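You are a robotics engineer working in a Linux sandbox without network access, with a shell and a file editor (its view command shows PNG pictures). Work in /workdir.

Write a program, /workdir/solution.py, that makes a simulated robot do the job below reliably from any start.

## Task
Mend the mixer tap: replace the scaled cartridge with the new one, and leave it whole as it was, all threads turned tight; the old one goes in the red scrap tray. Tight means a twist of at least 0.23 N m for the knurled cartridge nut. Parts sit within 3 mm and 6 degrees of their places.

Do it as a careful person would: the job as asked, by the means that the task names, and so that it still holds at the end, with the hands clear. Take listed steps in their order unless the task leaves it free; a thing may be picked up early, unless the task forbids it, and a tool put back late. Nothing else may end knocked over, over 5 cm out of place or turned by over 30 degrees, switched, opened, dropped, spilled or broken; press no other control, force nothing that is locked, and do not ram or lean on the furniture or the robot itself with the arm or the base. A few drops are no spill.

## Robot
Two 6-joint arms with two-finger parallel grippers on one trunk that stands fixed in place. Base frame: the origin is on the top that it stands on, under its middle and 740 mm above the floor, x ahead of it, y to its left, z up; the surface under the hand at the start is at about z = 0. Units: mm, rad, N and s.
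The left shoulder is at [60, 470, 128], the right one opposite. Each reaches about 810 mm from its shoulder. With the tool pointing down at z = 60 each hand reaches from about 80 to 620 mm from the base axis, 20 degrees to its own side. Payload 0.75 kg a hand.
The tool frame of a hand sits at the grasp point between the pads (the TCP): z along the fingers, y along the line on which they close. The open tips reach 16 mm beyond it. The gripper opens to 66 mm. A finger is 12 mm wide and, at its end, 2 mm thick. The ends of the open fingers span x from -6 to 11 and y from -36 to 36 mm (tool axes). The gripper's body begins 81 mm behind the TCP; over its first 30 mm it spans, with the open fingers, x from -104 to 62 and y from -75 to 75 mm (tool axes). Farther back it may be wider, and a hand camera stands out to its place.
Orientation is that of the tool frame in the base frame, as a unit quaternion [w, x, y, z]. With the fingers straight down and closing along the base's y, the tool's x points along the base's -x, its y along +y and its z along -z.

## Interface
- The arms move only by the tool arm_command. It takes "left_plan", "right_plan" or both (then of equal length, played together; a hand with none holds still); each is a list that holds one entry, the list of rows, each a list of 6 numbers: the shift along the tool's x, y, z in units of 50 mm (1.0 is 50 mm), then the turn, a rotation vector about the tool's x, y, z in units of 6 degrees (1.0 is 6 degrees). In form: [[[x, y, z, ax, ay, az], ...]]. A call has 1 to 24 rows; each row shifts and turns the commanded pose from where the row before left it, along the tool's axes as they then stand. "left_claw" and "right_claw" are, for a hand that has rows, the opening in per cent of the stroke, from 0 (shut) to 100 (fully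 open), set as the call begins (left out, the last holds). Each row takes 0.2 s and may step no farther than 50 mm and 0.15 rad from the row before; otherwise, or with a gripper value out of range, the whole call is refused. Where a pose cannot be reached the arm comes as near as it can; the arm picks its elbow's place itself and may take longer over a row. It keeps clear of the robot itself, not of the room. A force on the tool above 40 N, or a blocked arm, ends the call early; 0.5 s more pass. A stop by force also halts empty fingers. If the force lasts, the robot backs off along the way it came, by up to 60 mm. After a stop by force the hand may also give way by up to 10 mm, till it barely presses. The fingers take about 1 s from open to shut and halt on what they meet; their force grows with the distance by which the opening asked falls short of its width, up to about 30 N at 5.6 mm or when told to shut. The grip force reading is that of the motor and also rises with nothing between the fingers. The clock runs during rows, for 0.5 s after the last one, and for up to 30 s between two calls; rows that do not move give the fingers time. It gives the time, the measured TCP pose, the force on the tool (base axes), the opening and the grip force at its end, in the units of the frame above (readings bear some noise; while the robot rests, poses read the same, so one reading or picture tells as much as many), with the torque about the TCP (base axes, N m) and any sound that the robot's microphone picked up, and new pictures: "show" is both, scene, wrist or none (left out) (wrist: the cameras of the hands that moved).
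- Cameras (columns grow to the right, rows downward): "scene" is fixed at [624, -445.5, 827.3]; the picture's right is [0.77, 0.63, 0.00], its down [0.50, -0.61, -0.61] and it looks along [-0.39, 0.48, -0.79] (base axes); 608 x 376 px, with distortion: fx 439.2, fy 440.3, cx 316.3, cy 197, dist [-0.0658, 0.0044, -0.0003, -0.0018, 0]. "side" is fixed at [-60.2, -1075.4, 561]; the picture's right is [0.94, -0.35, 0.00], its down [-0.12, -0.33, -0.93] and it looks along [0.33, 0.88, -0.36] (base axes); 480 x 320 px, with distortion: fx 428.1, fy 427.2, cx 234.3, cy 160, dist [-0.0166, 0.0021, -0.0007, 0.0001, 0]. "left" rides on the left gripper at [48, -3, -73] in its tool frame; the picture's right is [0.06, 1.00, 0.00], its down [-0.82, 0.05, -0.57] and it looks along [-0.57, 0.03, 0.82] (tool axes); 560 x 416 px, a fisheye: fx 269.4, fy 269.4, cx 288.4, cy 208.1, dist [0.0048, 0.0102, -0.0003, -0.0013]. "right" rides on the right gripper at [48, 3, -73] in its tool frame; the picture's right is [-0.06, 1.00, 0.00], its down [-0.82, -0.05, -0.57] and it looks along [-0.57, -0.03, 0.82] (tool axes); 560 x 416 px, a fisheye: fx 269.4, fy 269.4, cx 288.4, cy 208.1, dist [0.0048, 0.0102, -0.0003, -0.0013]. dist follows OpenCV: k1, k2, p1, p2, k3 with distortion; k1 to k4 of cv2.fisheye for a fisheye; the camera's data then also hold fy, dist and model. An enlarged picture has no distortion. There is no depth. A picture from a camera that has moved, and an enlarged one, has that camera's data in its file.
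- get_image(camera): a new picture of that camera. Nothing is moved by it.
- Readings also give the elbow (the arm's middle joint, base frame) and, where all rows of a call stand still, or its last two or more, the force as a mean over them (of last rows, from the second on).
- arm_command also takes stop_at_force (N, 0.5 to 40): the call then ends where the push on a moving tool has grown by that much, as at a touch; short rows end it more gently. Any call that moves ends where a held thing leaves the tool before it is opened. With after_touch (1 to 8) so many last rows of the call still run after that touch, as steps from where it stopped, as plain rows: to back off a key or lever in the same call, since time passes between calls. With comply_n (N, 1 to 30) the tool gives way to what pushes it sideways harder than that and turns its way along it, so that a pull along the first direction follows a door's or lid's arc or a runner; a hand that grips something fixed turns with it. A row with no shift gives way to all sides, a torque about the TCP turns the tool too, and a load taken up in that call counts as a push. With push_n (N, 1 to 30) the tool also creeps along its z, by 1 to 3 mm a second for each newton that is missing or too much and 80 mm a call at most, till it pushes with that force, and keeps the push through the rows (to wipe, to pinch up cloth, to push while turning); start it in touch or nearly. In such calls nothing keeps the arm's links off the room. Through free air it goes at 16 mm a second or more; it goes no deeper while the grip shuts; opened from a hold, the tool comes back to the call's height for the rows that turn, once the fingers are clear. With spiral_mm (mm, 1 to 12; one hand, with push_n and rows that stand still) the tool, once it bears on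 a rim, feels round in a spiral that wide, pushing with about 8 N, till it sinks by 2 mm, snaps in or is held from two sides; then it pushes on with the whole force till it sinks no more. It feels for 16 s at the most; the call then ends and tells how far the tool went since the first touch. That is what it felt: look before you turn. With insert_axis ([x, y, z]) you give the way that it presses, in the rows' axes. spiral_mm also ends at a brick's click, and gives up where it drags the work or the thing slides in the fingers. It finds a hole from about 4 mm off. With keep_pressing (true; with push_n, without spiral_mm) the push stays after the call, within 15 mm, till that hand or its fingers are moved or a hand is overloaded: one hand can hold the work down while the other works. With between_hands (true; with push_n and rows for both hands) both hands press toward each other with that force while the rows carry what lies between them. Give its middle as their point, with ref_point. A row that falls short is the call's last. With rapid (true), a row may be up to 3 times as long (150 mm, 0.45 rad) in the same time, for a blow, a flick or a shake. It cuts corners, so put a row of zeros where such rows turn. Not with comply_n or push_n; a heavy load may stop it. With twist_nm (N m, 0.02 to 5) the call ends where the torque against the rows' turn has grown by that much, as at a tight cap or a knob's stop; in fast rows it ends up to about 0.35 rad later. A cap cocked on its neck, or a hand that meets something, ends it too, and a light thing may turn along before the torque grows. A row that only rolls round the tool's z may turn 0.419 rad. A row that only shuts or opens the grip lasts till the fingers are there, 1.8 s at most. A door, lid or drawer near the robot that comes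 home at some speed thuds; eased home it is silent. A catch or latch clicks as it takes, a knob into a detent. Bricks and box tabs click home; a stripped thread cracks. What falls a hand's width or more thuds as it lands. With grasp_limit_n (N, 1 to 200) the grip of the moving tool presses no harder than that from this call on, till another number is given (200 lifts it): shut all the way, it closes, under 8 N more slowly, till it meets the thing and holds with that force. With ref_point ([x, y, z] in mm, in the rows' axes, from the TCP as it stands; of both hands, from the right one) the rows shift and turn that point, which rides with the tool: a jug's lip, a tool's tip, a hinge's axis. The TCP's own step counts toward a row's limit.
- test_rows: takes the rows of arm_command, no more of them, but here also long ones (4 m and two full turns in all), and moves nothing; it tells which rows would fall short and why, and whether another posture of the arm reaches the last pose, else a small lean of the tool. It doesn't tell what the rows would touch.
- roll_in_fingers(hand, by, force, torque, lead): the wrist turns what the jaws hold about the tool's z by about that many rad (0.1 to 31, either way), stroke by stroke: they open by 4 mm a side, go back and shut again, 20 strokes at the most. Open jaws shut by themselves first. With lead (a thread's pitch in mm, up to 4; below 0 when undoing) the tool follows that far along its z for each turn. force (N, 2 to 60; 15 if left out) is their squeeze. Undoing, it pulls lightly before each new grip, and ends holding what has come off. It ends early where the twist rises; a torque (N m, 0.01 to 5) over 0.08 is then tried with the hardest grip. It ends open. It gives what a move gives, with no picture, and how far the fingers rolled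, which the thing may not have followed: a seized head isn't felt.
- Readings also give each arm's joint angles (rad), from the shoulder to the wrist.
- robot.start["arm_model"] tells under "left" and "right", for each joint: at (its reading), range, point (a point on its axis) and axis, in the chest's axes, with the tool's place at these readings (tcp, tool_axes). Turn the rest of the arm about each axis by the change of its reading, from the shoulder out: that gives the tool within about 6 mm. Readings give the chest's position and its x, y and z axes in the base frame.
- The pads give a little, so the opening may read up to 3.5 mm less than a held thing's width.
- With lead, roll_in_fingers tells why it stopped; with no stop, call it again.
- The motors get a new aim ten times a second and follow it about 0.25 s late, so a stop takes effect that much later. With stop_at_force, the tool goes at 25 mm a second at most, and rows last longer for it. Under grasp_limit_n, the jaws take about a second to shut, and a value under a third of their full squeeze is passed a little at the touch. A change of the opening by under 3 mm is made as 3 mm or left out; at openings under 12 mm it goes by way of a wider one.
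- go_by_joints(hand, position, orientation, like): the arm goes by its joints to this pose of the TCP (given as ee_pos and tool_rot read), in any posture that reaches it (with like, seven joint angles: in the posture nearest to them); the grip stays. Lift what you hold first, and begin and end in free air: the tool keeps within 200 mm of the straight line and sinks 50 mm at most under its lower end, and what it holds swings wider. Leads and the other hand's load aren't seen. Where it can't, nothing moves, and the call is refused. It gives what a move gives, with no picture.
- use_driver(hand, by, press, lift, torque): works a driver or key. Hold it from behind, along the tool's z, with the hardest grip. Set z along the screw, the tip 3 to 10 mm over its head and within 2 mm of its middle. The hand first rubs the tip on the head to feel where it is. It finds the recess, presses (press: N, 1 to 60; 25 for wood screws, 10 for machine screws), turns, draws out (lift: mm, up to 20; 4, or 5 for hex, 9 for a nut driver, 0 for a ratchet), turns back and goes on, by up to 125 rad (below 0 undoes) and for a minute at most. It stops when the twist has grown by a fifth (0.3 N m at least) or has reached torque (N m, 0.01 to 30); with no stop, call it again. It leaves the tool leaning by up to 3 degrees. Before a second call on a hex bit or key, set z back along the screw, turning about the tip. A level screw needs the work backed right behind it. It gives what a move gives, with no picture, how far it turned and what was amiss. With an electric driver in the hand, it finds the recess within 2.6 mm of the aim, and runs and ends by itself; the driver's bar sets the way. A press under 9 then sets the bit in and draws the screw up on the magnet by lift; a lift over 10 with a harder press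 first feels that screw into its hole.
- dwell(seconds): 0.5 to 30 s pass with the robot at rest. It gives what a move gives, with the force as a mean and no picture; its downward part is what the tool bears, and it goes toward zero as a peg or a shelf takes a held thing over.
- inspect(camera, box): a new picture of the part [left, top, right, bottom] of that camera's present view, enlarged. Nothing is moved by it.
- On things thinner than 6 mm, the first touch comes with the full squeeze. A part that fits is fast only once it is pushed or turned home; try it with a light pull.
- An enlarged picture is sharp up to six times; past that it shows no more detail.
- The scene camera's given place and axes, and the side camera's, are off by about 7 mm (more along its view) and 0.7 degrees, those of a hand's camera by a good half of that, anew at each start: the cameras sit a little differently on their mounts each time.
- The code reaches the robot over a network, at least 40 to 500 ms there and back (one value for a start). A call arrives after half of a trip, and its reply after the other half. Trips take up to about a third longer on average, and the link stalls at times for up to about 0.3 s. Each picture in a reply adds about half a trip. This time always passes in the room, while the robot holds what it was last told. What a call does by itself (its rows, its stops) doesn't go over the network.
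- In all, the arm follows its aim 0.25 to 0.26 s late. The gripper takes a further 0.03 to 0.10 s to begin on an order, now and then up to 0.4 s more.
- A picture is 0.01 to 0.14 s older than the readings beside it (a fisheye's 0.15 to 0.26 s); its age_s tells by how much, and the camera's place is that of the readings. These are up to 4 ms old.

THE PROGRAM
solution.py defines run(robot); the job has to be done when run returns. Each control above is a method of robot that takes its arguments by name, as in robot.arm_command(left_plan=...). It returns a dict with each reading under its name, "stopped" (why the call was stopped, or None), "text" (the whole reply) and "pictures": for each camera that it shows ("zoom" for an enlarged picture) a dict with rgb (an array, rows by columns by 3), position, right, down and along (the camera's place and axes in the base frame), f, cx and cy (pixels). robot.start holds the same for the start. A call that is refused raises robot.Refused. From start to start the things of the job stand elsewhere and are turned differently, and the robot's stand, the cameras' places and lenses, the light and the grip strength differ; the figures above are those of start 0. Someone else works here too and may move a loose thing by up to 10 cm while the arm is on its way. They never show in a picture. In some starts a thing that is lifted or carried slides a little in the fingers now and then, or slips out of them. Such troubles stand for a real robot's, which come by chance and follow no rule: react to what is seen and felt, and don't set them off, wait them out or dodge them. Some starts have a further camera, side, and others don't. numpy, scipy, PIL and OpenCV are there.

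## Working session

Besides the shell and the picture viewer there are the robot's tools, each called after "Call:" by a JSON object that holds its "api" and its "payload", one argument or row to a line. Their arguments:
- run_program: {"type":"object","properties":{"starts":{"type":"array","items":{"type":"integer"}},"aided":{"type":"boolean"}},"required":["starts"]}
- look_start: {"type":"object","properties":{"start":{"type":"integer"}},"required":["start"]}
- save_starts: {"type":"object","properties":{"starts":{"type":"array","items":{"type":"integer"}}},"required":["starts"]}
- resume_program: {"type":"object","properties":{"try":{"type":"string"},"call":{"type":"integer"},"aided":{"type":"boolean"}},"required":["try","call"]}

Start 0 reads:
clock: 0.0
left_ee_pos: [265.5, 113.8, 293.0]
left_tool_rot: [-0.003, 0.003, 1.0, 0.007]
left_contact_force: [-1.1, -0.3, 0.7]
left_wrist_torque: [-0.04, 0.07, -0.03]
left_opening: 66.0
left_finger_force: 0.0
left_joint angles: [1.047, 0.232, 0.0, 1.047, 0.0, 1.878, 1.042]
left_elbow: [123.0, 359.9, 406.0]
right_ee_pos: [311.8, -165.0, 293.3]
right_tool_rot: [-0.004, -0.002, 1.0, -0.006]
right_contact_force: [0.3, 0.6, -1.0]
right_wrist_torque: [0.01, -0.04, 0.01]
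right_opening: 66.0
right_finger_force: 0.0
right_joint angles: [0.88, 0.169, 0.0, 1.134, 0.0, 1.854, 0.876]
right_elbow: [129.9, -386.1, 414.1]
chest position: [0.0, 0.0, 127.9]
chest axes: [[1.0, 0.0, 0.0], [0.0, 1.0, 0.0], [0.0, 0.0, 1.0]]
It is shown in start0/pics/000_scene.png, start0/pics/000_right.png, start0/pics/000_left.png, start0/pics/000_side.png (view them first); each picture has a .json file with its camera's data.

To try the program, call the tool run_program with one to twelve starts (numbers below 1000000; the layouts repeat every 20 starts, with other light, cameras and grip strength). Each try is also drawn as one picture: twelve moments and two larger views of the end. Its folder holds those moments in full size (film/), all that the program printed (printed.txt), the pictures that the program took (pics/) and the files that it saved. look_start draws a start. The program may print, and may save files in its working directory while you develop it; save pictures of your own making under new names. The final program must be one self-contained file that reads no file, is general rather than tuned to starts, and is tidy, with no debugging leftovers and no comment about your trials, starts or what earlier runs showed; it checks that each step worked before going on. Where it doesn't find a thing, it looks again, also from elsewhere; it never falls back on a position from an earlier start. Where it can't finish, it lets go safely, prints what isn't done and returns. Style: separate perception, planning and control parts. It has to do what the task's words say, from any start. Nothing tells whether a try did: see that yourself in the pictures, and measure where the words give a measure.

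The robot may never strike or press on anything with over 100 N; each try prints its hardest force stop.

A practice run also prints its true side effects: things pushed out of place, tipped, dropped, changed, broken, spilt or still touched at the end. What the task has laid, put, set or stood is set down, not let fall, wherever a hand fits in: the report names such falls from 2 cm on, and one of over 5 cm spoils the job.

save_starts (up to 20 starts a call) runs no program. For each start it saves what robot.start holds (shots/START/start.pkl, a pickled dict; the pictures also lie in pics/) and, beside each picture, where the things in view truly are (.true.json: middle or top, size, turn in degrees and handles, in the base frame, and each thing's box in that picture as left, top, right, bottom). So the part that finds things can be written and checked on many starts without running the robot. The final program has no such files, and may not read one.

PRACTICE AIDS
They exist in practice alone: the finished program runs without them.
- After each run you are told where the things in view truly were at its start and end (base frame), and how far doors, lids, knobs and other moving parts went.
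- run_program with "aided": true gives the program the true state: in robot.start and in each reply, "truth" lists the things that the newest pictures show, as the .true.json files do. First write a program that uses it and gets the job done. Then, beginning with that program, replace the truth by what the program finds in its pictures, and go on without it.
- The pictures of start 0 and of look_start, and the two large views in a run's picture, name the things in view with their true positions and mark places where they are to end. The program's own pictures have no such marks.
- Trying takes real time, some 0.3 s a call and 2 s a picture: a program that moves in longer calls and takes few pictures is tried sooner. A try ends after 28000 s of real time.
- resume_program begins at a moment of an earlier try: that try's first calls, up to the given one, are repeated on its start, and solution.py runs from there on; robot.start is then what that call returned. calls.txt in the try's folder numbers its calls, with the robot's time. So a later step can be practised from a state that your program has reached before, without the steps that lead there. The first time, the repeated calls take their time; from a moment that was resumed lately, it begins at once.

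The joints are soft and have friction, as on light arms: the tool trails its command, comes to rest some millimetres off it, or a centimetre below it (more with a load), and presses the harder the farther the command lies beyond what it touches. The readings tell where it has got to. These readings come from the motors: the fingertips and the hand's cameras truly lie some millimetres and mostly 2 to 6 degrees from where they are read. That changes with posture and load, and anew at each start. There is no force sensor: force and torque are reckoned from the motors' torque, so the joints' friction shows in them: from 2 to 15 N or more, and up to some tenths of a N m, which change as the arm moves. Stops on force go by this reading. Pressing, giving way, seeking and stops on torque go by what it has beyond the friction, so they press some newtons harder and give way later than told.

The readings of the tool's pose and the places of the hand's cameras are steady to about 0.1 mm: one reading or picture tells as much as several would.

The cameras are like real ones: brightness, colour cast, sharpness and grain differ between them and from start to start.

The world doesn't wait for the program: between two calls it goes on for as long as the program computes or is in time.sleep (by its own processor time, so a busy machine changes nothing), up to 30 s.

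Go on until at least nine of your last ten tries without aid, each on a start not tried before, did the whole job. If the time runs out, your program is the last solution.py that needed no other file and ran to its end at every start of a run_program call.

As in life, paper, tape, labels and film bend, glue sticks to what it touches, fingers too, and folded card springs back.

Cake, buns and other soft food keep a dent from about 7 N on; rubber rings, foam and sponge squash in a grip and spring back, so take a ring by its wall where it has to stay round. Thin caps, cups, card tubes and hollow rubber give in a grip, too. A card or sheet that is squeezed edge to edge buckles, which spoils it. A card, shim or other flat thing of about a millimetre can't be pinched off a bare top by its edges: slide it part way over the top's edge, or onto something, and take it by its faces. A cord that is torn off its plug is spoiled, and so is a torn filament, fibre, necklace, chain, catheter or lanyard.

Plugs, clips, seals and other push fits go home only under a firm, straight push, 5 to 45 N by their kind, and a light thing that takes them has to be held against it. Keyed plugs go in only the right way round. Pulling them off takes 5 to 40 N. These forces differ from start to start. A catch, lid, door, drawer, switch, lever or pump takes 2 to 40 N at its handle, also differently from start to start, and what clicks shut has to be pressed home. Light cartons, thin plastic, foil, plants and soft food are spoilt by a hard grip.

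```bash
cd /workdir; ls -laR . | head -50; for f in start0/pics/*.json; do echo $f; cat $f; echo; done; nproc; free -g; python3 -c "import cv2,numpy,scipy;print(cv2.__version__,numpy.__version__,scipy.__version__)"; pip list 2>/dev/null
```

```text
.:
total 16
drwxr-xr-x  4 agent agent 4096 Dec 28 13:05 .
drwxr-xr-x 22 root  root  4096 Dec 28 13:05 ..
drwxr-xr-x  2 agent agent 4096 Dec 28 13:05 pics
drwxr-xr-x  3 agent agent 4096 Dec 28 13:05 start0

./pics:
total 8
drwxr-xr-x 2 agent agent 4096 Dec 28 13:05 .
drwxr-xr-x 4 agent agent 4096 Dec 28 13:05 ..

./start0:
total 12
drwxr-xr-x 3 agent agent 4096 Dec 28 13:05 .
drwxr-xr-x 4 agent agent 4096 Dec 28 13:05 ..
drwxr-xr-x 2 agent agent 4096 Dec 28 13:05 pics

./start0/pics:
total 1280
drwxr-xr-x 2 agent agent   4096 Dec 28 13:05 .
drwxr-xr-x 3 agent agent   4096 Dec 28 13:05 ..
-rw-r--r-- 1 agent agent    271 Jan  1  1970 000_left.json
-rw-r--r-- 1 agent agent 351830 Jan  1  1970 000_left.png
-rw-r--r-- 1 agent agent    274 Jan  1  1970 000_right.json
-rw-r--r-- 1 agent agent 337790 Jan  1  1970 000_right.png
-rw-r--r-- 1 agent agent    275 Jan  1  1970 000_scene.json
-rw-r--r-- 1 agent agent 343895 Jan  1  1970 000_scene.png
-rw-r--r-- 1 agent agent    274 Jan  1  1970 000_side.json
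-rw-r--r-- 1 agent agent 245829 Jan  1  1970 000_side.png
start0/pics/000_left.json
{"position": [218.8, 109.6, 366.3], "right": [-0.0551, 0.9984, 0.0136], "down": [0.8205, 0.0375, 0.5704], "along": [0.569, 0.0426, -0.8213], "f": 269.4, "cx": 288.4, "cy": 208.1, "fy": 269.4, "dist": [0.0048, 0.0102, -0.0003, -0.0013], "model": "fisheye", "age_s": 0.217}
start0/pics/000_right.json
{"position": [265.1, -161.5, 366.1], "right": [0.0562, 0.9983, -0.0119], "down": [0.8218, -0.0394, 0.5684], "along": [0.567, -0.0418, -0.8227], "f": 269.4, "cx": 288.4, "cy": 208.1, "fy": 269.4, "dist": [0.0048, 0.0102, -0.0003, -0.0013], "model": "fisheye", "age_s": 0.167}
start0/pics/000_scene.json
{"position": [624.0, -445.5, 827.3], "right": [0.7744, 0.6327, 0.0], "down": [0.4995, -0.6113, -0.6139], "along": [-0.3884, 0.4754, -0.7894], "f": 439.2, "cx": 316.3, "cy": 197.0, "fy": 440.3, "dist": [-0.0658, 0.0044, -0.0003, -0.0018, 0], "model": "radial", "age_s": 0.023}
start0/pics/000_side.json
{"position": [-60.2, -1075.4, 561.0], "right": [0.9366, -0.3503, 0.0], "down": [-0.1249, -0.334, -0.9342], "along": [0.3273, 0.875, -0.3566], "f": 428.1, "cx": 234.3, "cy": 160.0, "fy": 427.2, "dist": [-0.0166, 0.0021, -0.0007, 0.0001, 0], "model": "radial", "age_s": 0.023}
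2
               total        used        free      shared  buff/cache   available
Mem:               3           0           3           0           0           3
Swap:              0           0           0
4.12.0 2.3.5 1.16.1
```

View /workdir/start0/pics/000_scene.png

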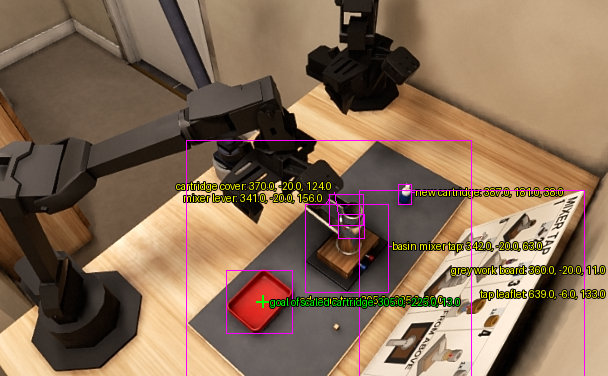

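View /workdir/start0/pics/000_right.png

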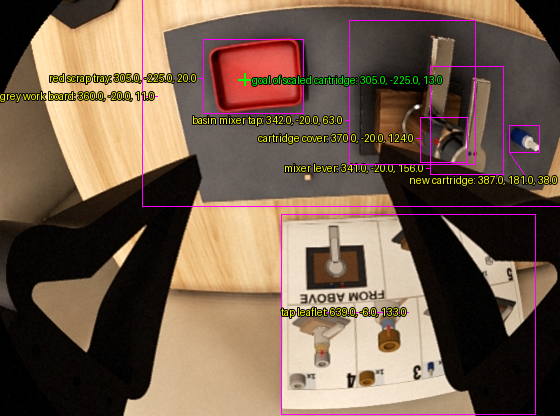

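View /workdir/start0/pics/000_left.png

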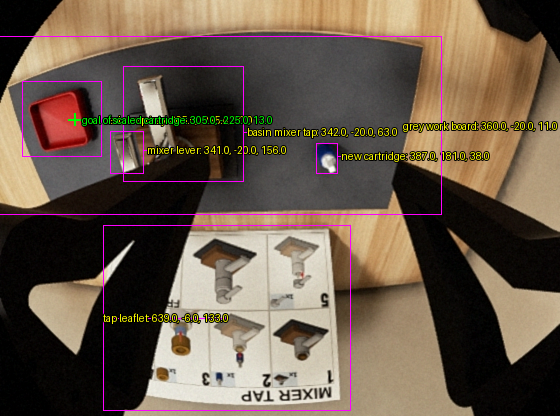

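View /workdir/start0/pics/000_side.png

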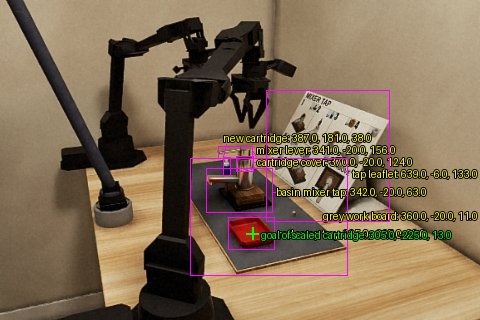

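Call:
{"api": "save_starts", "payload": {
  "starts": [0,1,2,3,4,5,6,7,8,9,10,11,12,13,14,15,16,17,18,19]
}}

```text
shots/0: start.pkl, pics/000_scene.true.json, pics/000_right.true.json, pics/000_left.true.json, pics/000_side.true.json
shots/1: start.pkl, pics/000_scene.true.json, pics/000_right.true.json, pics/000_left.true.json, pics/000_side.true.json
shots/2: start.pkl, pics/000_scene.true.json, pics/000_right.true.json, pics/000_left.true.json, pics/000_side.true.json
shots/3: start.pkl, pics/000_scene.true.json, pics/000_right.true.json, pics/000_left.true.json, pics/000_side.true.json
shots/4: start.pkl, pics/000_scene.true.json, pics/000_right.true.json, pics/000_left.true.json, pics/000_side.true.json
shots/5: start.pkl, pics/000_scene.true.json, pics/000_right.true.json, pics/000_left.true.json, pics/000_side.true.json
shots/6: start.pkl, pics/000_scene.true.json, pics/000_right.true.json, pics/000_left.true.json, pics/000_side.true.json
shots/7: start.pkl, pics/000_scene.true.json, pics/000_right.true.json, pics/000_left.true.json, pics/000_side.true.json
shots/8: start.pkl, pics/000_scene.true.json, pics/000_right.true.json, pics/000_left.true.json, pics/000_side.true.json
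shots/9: start.pkl, pics/000_scene.true.json, pics/000_right.true.json, pics/000_left.true.json, pics/000_side.true.json
shots/10: start.pkl, pics/000_scene.true.json, pics/000_right.true.json, pics/000_left.true.json, pics/000_side.true.json
shots/11: start.pkl, pics/000_scene.true.json, pics/000_right.true.json, pics/000_left.true.json, pics/000_side.true.json
shots/12: start.pkl, pics/000_scene.true.json, pics/000_right.true.json, pics/000_left.true.json, pics/000_side.true.json
shots/13: start.pkl, pics/000_scene.true.json, pics/000_right.true.json, pics/000_left.true.json, pics/000_side.true.json
shots/14: start.pkl, pics/000_scene.true.json, pics/000_right.true.json, pics/000_left.true.json, pics/000_side.true.json
shots/15: start.pkl, pics/000_scene.true.json, pics/000_right.true.json, pics/000_left.true.json, pics/000_side.true.json
shots/16: start.pkl, pics/000_scene.true.json, pics/000_right.true.json, pics/000_left.true.json, pics/000_side.true.json
shots/17: start.pkl, pics/000_scene.true.json, pics/000_right.true.json, pics/000_left.true.json, pics/000_side.true.json
shots/18: start.pkl, pics/000_scene.true.json, pics/000_right.true.json, pics/000_left.true.json, pics/000_side.true.json
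shots/19: start.pkl, pics/000_scene.true.json, pics/000_right.true.json, pics/000_left.true.json, pics/000_side.true.json
```

```bash
cd /workdir; ls -la shots/0 shots/0/pics; cat shots/0/pics/000_scene.true.json; echo; python3 -c "
import pickle,numpy as np
d=pickle.load(open('shots/0/start.pkl','rb'))
for k,v in d.items():
    if k=='pictures':
        for c,p in v.items(): print(c,{a:(b if a!='rgb' else b.shape) for a,b in p.items()})
    else: print(k,':',v)
"
```

```text
shots/0:
total 2504
drwxr-xr-x  3 agent agent    4096 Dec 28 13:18 .
drwxr-xr-x 22 agent agent    4096 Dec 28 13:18 ..
drwxr-xr-x  2 agent agent    4096 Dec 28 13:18 pics
-rw-r--r--  1 agent agent 2549875 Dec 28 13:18 start.pkl

shots/0/pics:
total 1324
drwxr-xr-x 2 agent agent   4096 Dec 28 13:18 .
drwxr-xr-x 3 agent agent   4096 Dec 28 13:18 ..
-rw-r--r-- 1 agent agent    271 Jan  1  1970 000_left.json
-rw-r--r-- 1 agent agent 367520 Jan  1  1970 000_left.png
-rw-r--r-- 1 agent agent   1283 Jan  1  1970 000_left.true.json
-rw-r--r-- 1 agent agent    274 Jan  1  1970 000_right.json
-rw-r--r-- 1 agent agent 345032 Jan  1  1970 000_right.png
-rw-r--r-- 1 agent agent   1314 Jan  1  1970 000_right.true.json
-rw-r--r-- 1 agent agent    275 Jan  1  1970 000_scene.json
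-rw-r--r-- 1 agent agent 345716 Jan  1  1970 000_scene.png
-rw-r--r-- 1 agent agent   1317 Jan  1  1970 000_scene.true.json
-rw-r--r-- 1 agent agent    274 Jan  1  1970 000_side.json
-rw-r--r-- 1 agent agent 249362 Jan  1  1970 000_side.png
-rw-r--r-- 1 agent agent   1316 Jan  1  1970 000_side.true.json
{"time_s": 0.0, "things": [{"name": "new cartridge", "centre": [387.0, 181.0, 38.0], "size": [25.0, 25.0, 58.0], "yaw": 24.0, "tilt": 0, "foot_top_z": [9.0, 67.0], "box": [398, 184, 411, 204]}, {"name": "cartridge cover", "centre": [370.0, -20.0, 124.0], "size": [48.0, 48.0, 34.0], "yaw": -90.0, "tilt": 0, "foot_top_z": [107.0, 141.0], "box": [338, 214, 364, 238]}, {"name": "mixer lever", "centre": [341.0, -20.0, 156.0], "size": [40.0, 98.0, 22.0], "yaw": -90.0, "tilt": 0, "foot_top_z": [145.0, 167.0], "box": [329, 194, 363, 225]}, {"name": "mixer scrap", "top": [305.0, -225.0, 13.0], "size": [104.0, 79.0], "yaw": -90.0}, {"name": "red scrap tray", "centre": [305.0, -225.0, 20.0], "size": [110.0, 85.0, 22.0], "yaw": -90.0, "tilt": 0, "foot_top_z": [9.0, 31.0], "box": [226, 270, 292, 333]}, {"name": "basin mixer tap", "centre": [342.0, -20.0, 63.0], "size": [150.0, 167.0, 108.0], "yaw": -90.0, "tilt": 0, "foot_top_z": [9.0, 117.0], "box": [305, 204, 388, 292]}, {"name": "grey work board", "centre": [360.0, -20.0, 11.0], "size": [660.0, 280.0, 22.0], "yaw": -90.0, "tilt": 0, "foot_top_z": [0.0, 22.0], "box": [186, 140, 471, 400]}, {"name": "tap leaflet", "centre": [639.0, -6.0, 133.0], "size": [420.0, 193.0, 265.0], "yaw": -90.0, "tilt": 0, "foot_top_z": [0.0, 265.0], "box": [359, 190, 584, 401]}]}
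stopped : None
text : clock: 0.0
left_ee_pos: [265.5, 113.8, 293.0]
left_tool_rot: [-0.003, 0.003, 1.0, 0.007]
left_contact_force: [-1.1, -0.3, 0.7]
left_wrist_torque: [-0.04, 0.07, -0.03]
left_opening: 66.0
left_finger_force: 0.0
left_joint angles: [1.047, 0.232, 0.0, 1.047, 0.0, 1.878, 1.042]
left_elbow: [123.0, 359.9, 406.0]
right_ee_pos: [311.8, -165.0, 293.3]
right_tool_rot: [-0.004, -0.002, 1.0, -0.006]
right_contact_force: [0.3, 0.6, -1.0]
right_wrist_torque: [0.01, -0.04, 0.01]
right_opening: 66.0
right_finger_force: 0.0
right_joint angles: [0.88, 0.169, 0.0, 1.134, 0.0, 1.854, 0.876]
right_elbow: [129.9, -386.1, 414.1]
chest position: [0.0, 0.0, 127.9]
chest axes: [[1.0, 0.0, 0.0], [0.0, 1.0, 0.0], [0.0, 0.0, 1.0]]
clock : 0.0
left_ee_pos : [265.5, 113.8, 293.0]
left_tool_rot : [-0.003, 0.003, 1.0, 0.007]
left_contact_force : [-1.1, -0.3, 0.7]
left_wrist_torque : [-0.04, 0.07, -0.03]
left_opening : 66.0
left_finger_force : 0.0
left_joint angles : [1.047, 0.232, 0.0, 1.047, 0.0, 1.878, 1.042]
left_elbow : [123.0, 359.9, 406.0]
right_ee_pos : [311.8, -165.0, 293.3]
right_tool_rot : [-0.004, -0.002, 1.0, -0.006]
right_contact_force : [0.3, 0.6, -1.0]
right_wrist_torque : [0.01, -0.04, 0.01]
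right_opening : 66.0
right_finger_force : 0.0
right_joint angles : [0.88, 0.169, 0.0, 1.134, 0.0, 1.854, 0.876]
right_elbow : [129.9, -386.1, 414.1]
chest position : [0.0, 0.0, 127.9]
chest axes : [[1.0, 0.0, 0.0], [0.0, 1.0, 0.0], [0.0, 0.0, 1.0]]
scene {'position': array([ 624. , -445.5,  827.3]), 'right': array([0.7744, 0.6327, 0.    ]), 'down': array([ 0.4995, -0.6113, -0.6139]), 'along': array([-0.3884,  0.4754, -0.7894]), 'f': 439.2, 'cx': 316.3, 'cy': 197.0, 'fy': 440.3, 'dist': array([-0.0658,  0.0044, -0.0003, -0.0018,  0.    ]), 'model': 'radial', 'age_s': 0.023, 'rgb': (376, 608, 3)}
right {'position': array([ 265.1, -161.5,  366.1]), 'right': array([ 0.0562,  0.9983, -0.0119]), 'down': array([ 0.8218, -0.0394,  0.5684]), 'along': array([ 0.567 , -0.0418, -0.8227]), 'f': 269.4, 'cx': 288.4, 'cy': 208.1, 'fy': 269.4, 'dist': array([ 0.0048,  0.0102, -0.0003, -0.0013]), 'model': 'fisheye', 'age_s': 0.167, 'rgb': (416, 560, 3)}
left {'position': array([218.8, 109.6, 366.3]), 'right': array([-0.0551,  0.9984,  0.0136]), 'down': array([0.8205, 0.0375, 0.5704]), 'along': array([ 0.569 ,  0.0426, -0.8213]), 'f': 269.4, 'cx': 288.4, 'cy': 208.1, 'fy': 269.4, 'dist': array([ 0.0048,  0.0102, -0.0003, -0.0013]), 'model': 'fisheye', 'age_s': 0.217, 'rgb': (416, 560, 3)}
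side {'position': array([  -60.2, -1075.4,   561. ]), 'right': array([ 0.9366, -0.3503,  0.    ]), 'down': array([-0.1249, -0.334 , -0.9342]), 'along': array([ 0.3273,  0.875 , -0.3566]), 'f': 428.1, 'cx': 234.3, 'cy': 160.0, 'fy': 427.2, 'dist': array([-0.0166,  0.0021, -0.0007,  0.0001,  0.    ]), 'model': 'radial', 'age_s': 0.023, 'rgb': (320, 480, 3)}
arm_model : {'left': {'at': [1.04737, 0.23195, 0.00017, 1.0465, 0.00017, 1.8785, 1.04196], 'range': [[-3.05433, 3.05433], [-1.81514, 1.22173], [0.0, 0.0], [0.03491, 3.10669], [-3.05433, 3.05433], [-1.8326, 2.19911], [-3.05433, 3.05433]], 'point': [[60.0, 470.0, -48.0], [60.0, 470.0, 0.0], [60.0, 470.0, 0.0], [123.4, 360.1, 278.3], [219.2, 194.2, 335.9], [267.0, 111.2, 364.8], [266.2, 112.6, 260.0]], 'axis': [[0.0, 0.0, -1.0], [0.8661, 0.4998, 0.0], [0.0, 0.0, 0.0], [0.8661, 0.4998, 0.0], [-0.4786, 0.8294, -0.2882], [0.8662, 0.4998, -0.0001], [0.0078, -0.0133, 0.9999]], 'slides': [False, False, False, False, False, False, False], 'tcp': [265.5, 113.9, 165.0], 'tool_axes': [[-1.0, 0.0047, 0.0071], [0.0048, 0.9999, 0.0133], [-0.007, 0.0133, -0.9999]]}, 'right': {'at': [0.88017, 0.16947, 0.0, 1.13377, 0.00052, 1.85389, 0.87616], 'range': [[-3.05433, 3.05433], [-1.81514, 1.22173], [0.0, 0.0], [0.03491, 3.10669], [-3.05433, 3.05433], [-1.8326, 2.19911], [-3.05433, 3.05433]], 'point': [[60.0, -470.0, -48.0], [60.0, -470.0, 0.0], [60.0, -470.0, 0.0], [129.6, -385.8, 285.7], [252.5, -237.1, 338.6], [313.9, -162.7, 365.1], [312.8, -164.0, 260.3]], 'axis': [[0.0, 0.0, 1.0], [-0.7708, 0.637, 0.0], [0.0, 0.0, 0.0], [-0.7708, 0.637, 0.0], [0.6143, 0.7434, 0.2645], [-0.7709, 0.6369, 0.0005], [-0.0102, -0.0115, -0.9999]], 'slides': [False, False, False, False, False, False, False], 'tcp': [311.9, -165.1, 165.3], 'tool_axes': [[-1.0, -0.0033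, 0.0094], [-0.0034, 0.9999, -0.0115], [-0.0094, -0.0115, -0.9999]]}}
```

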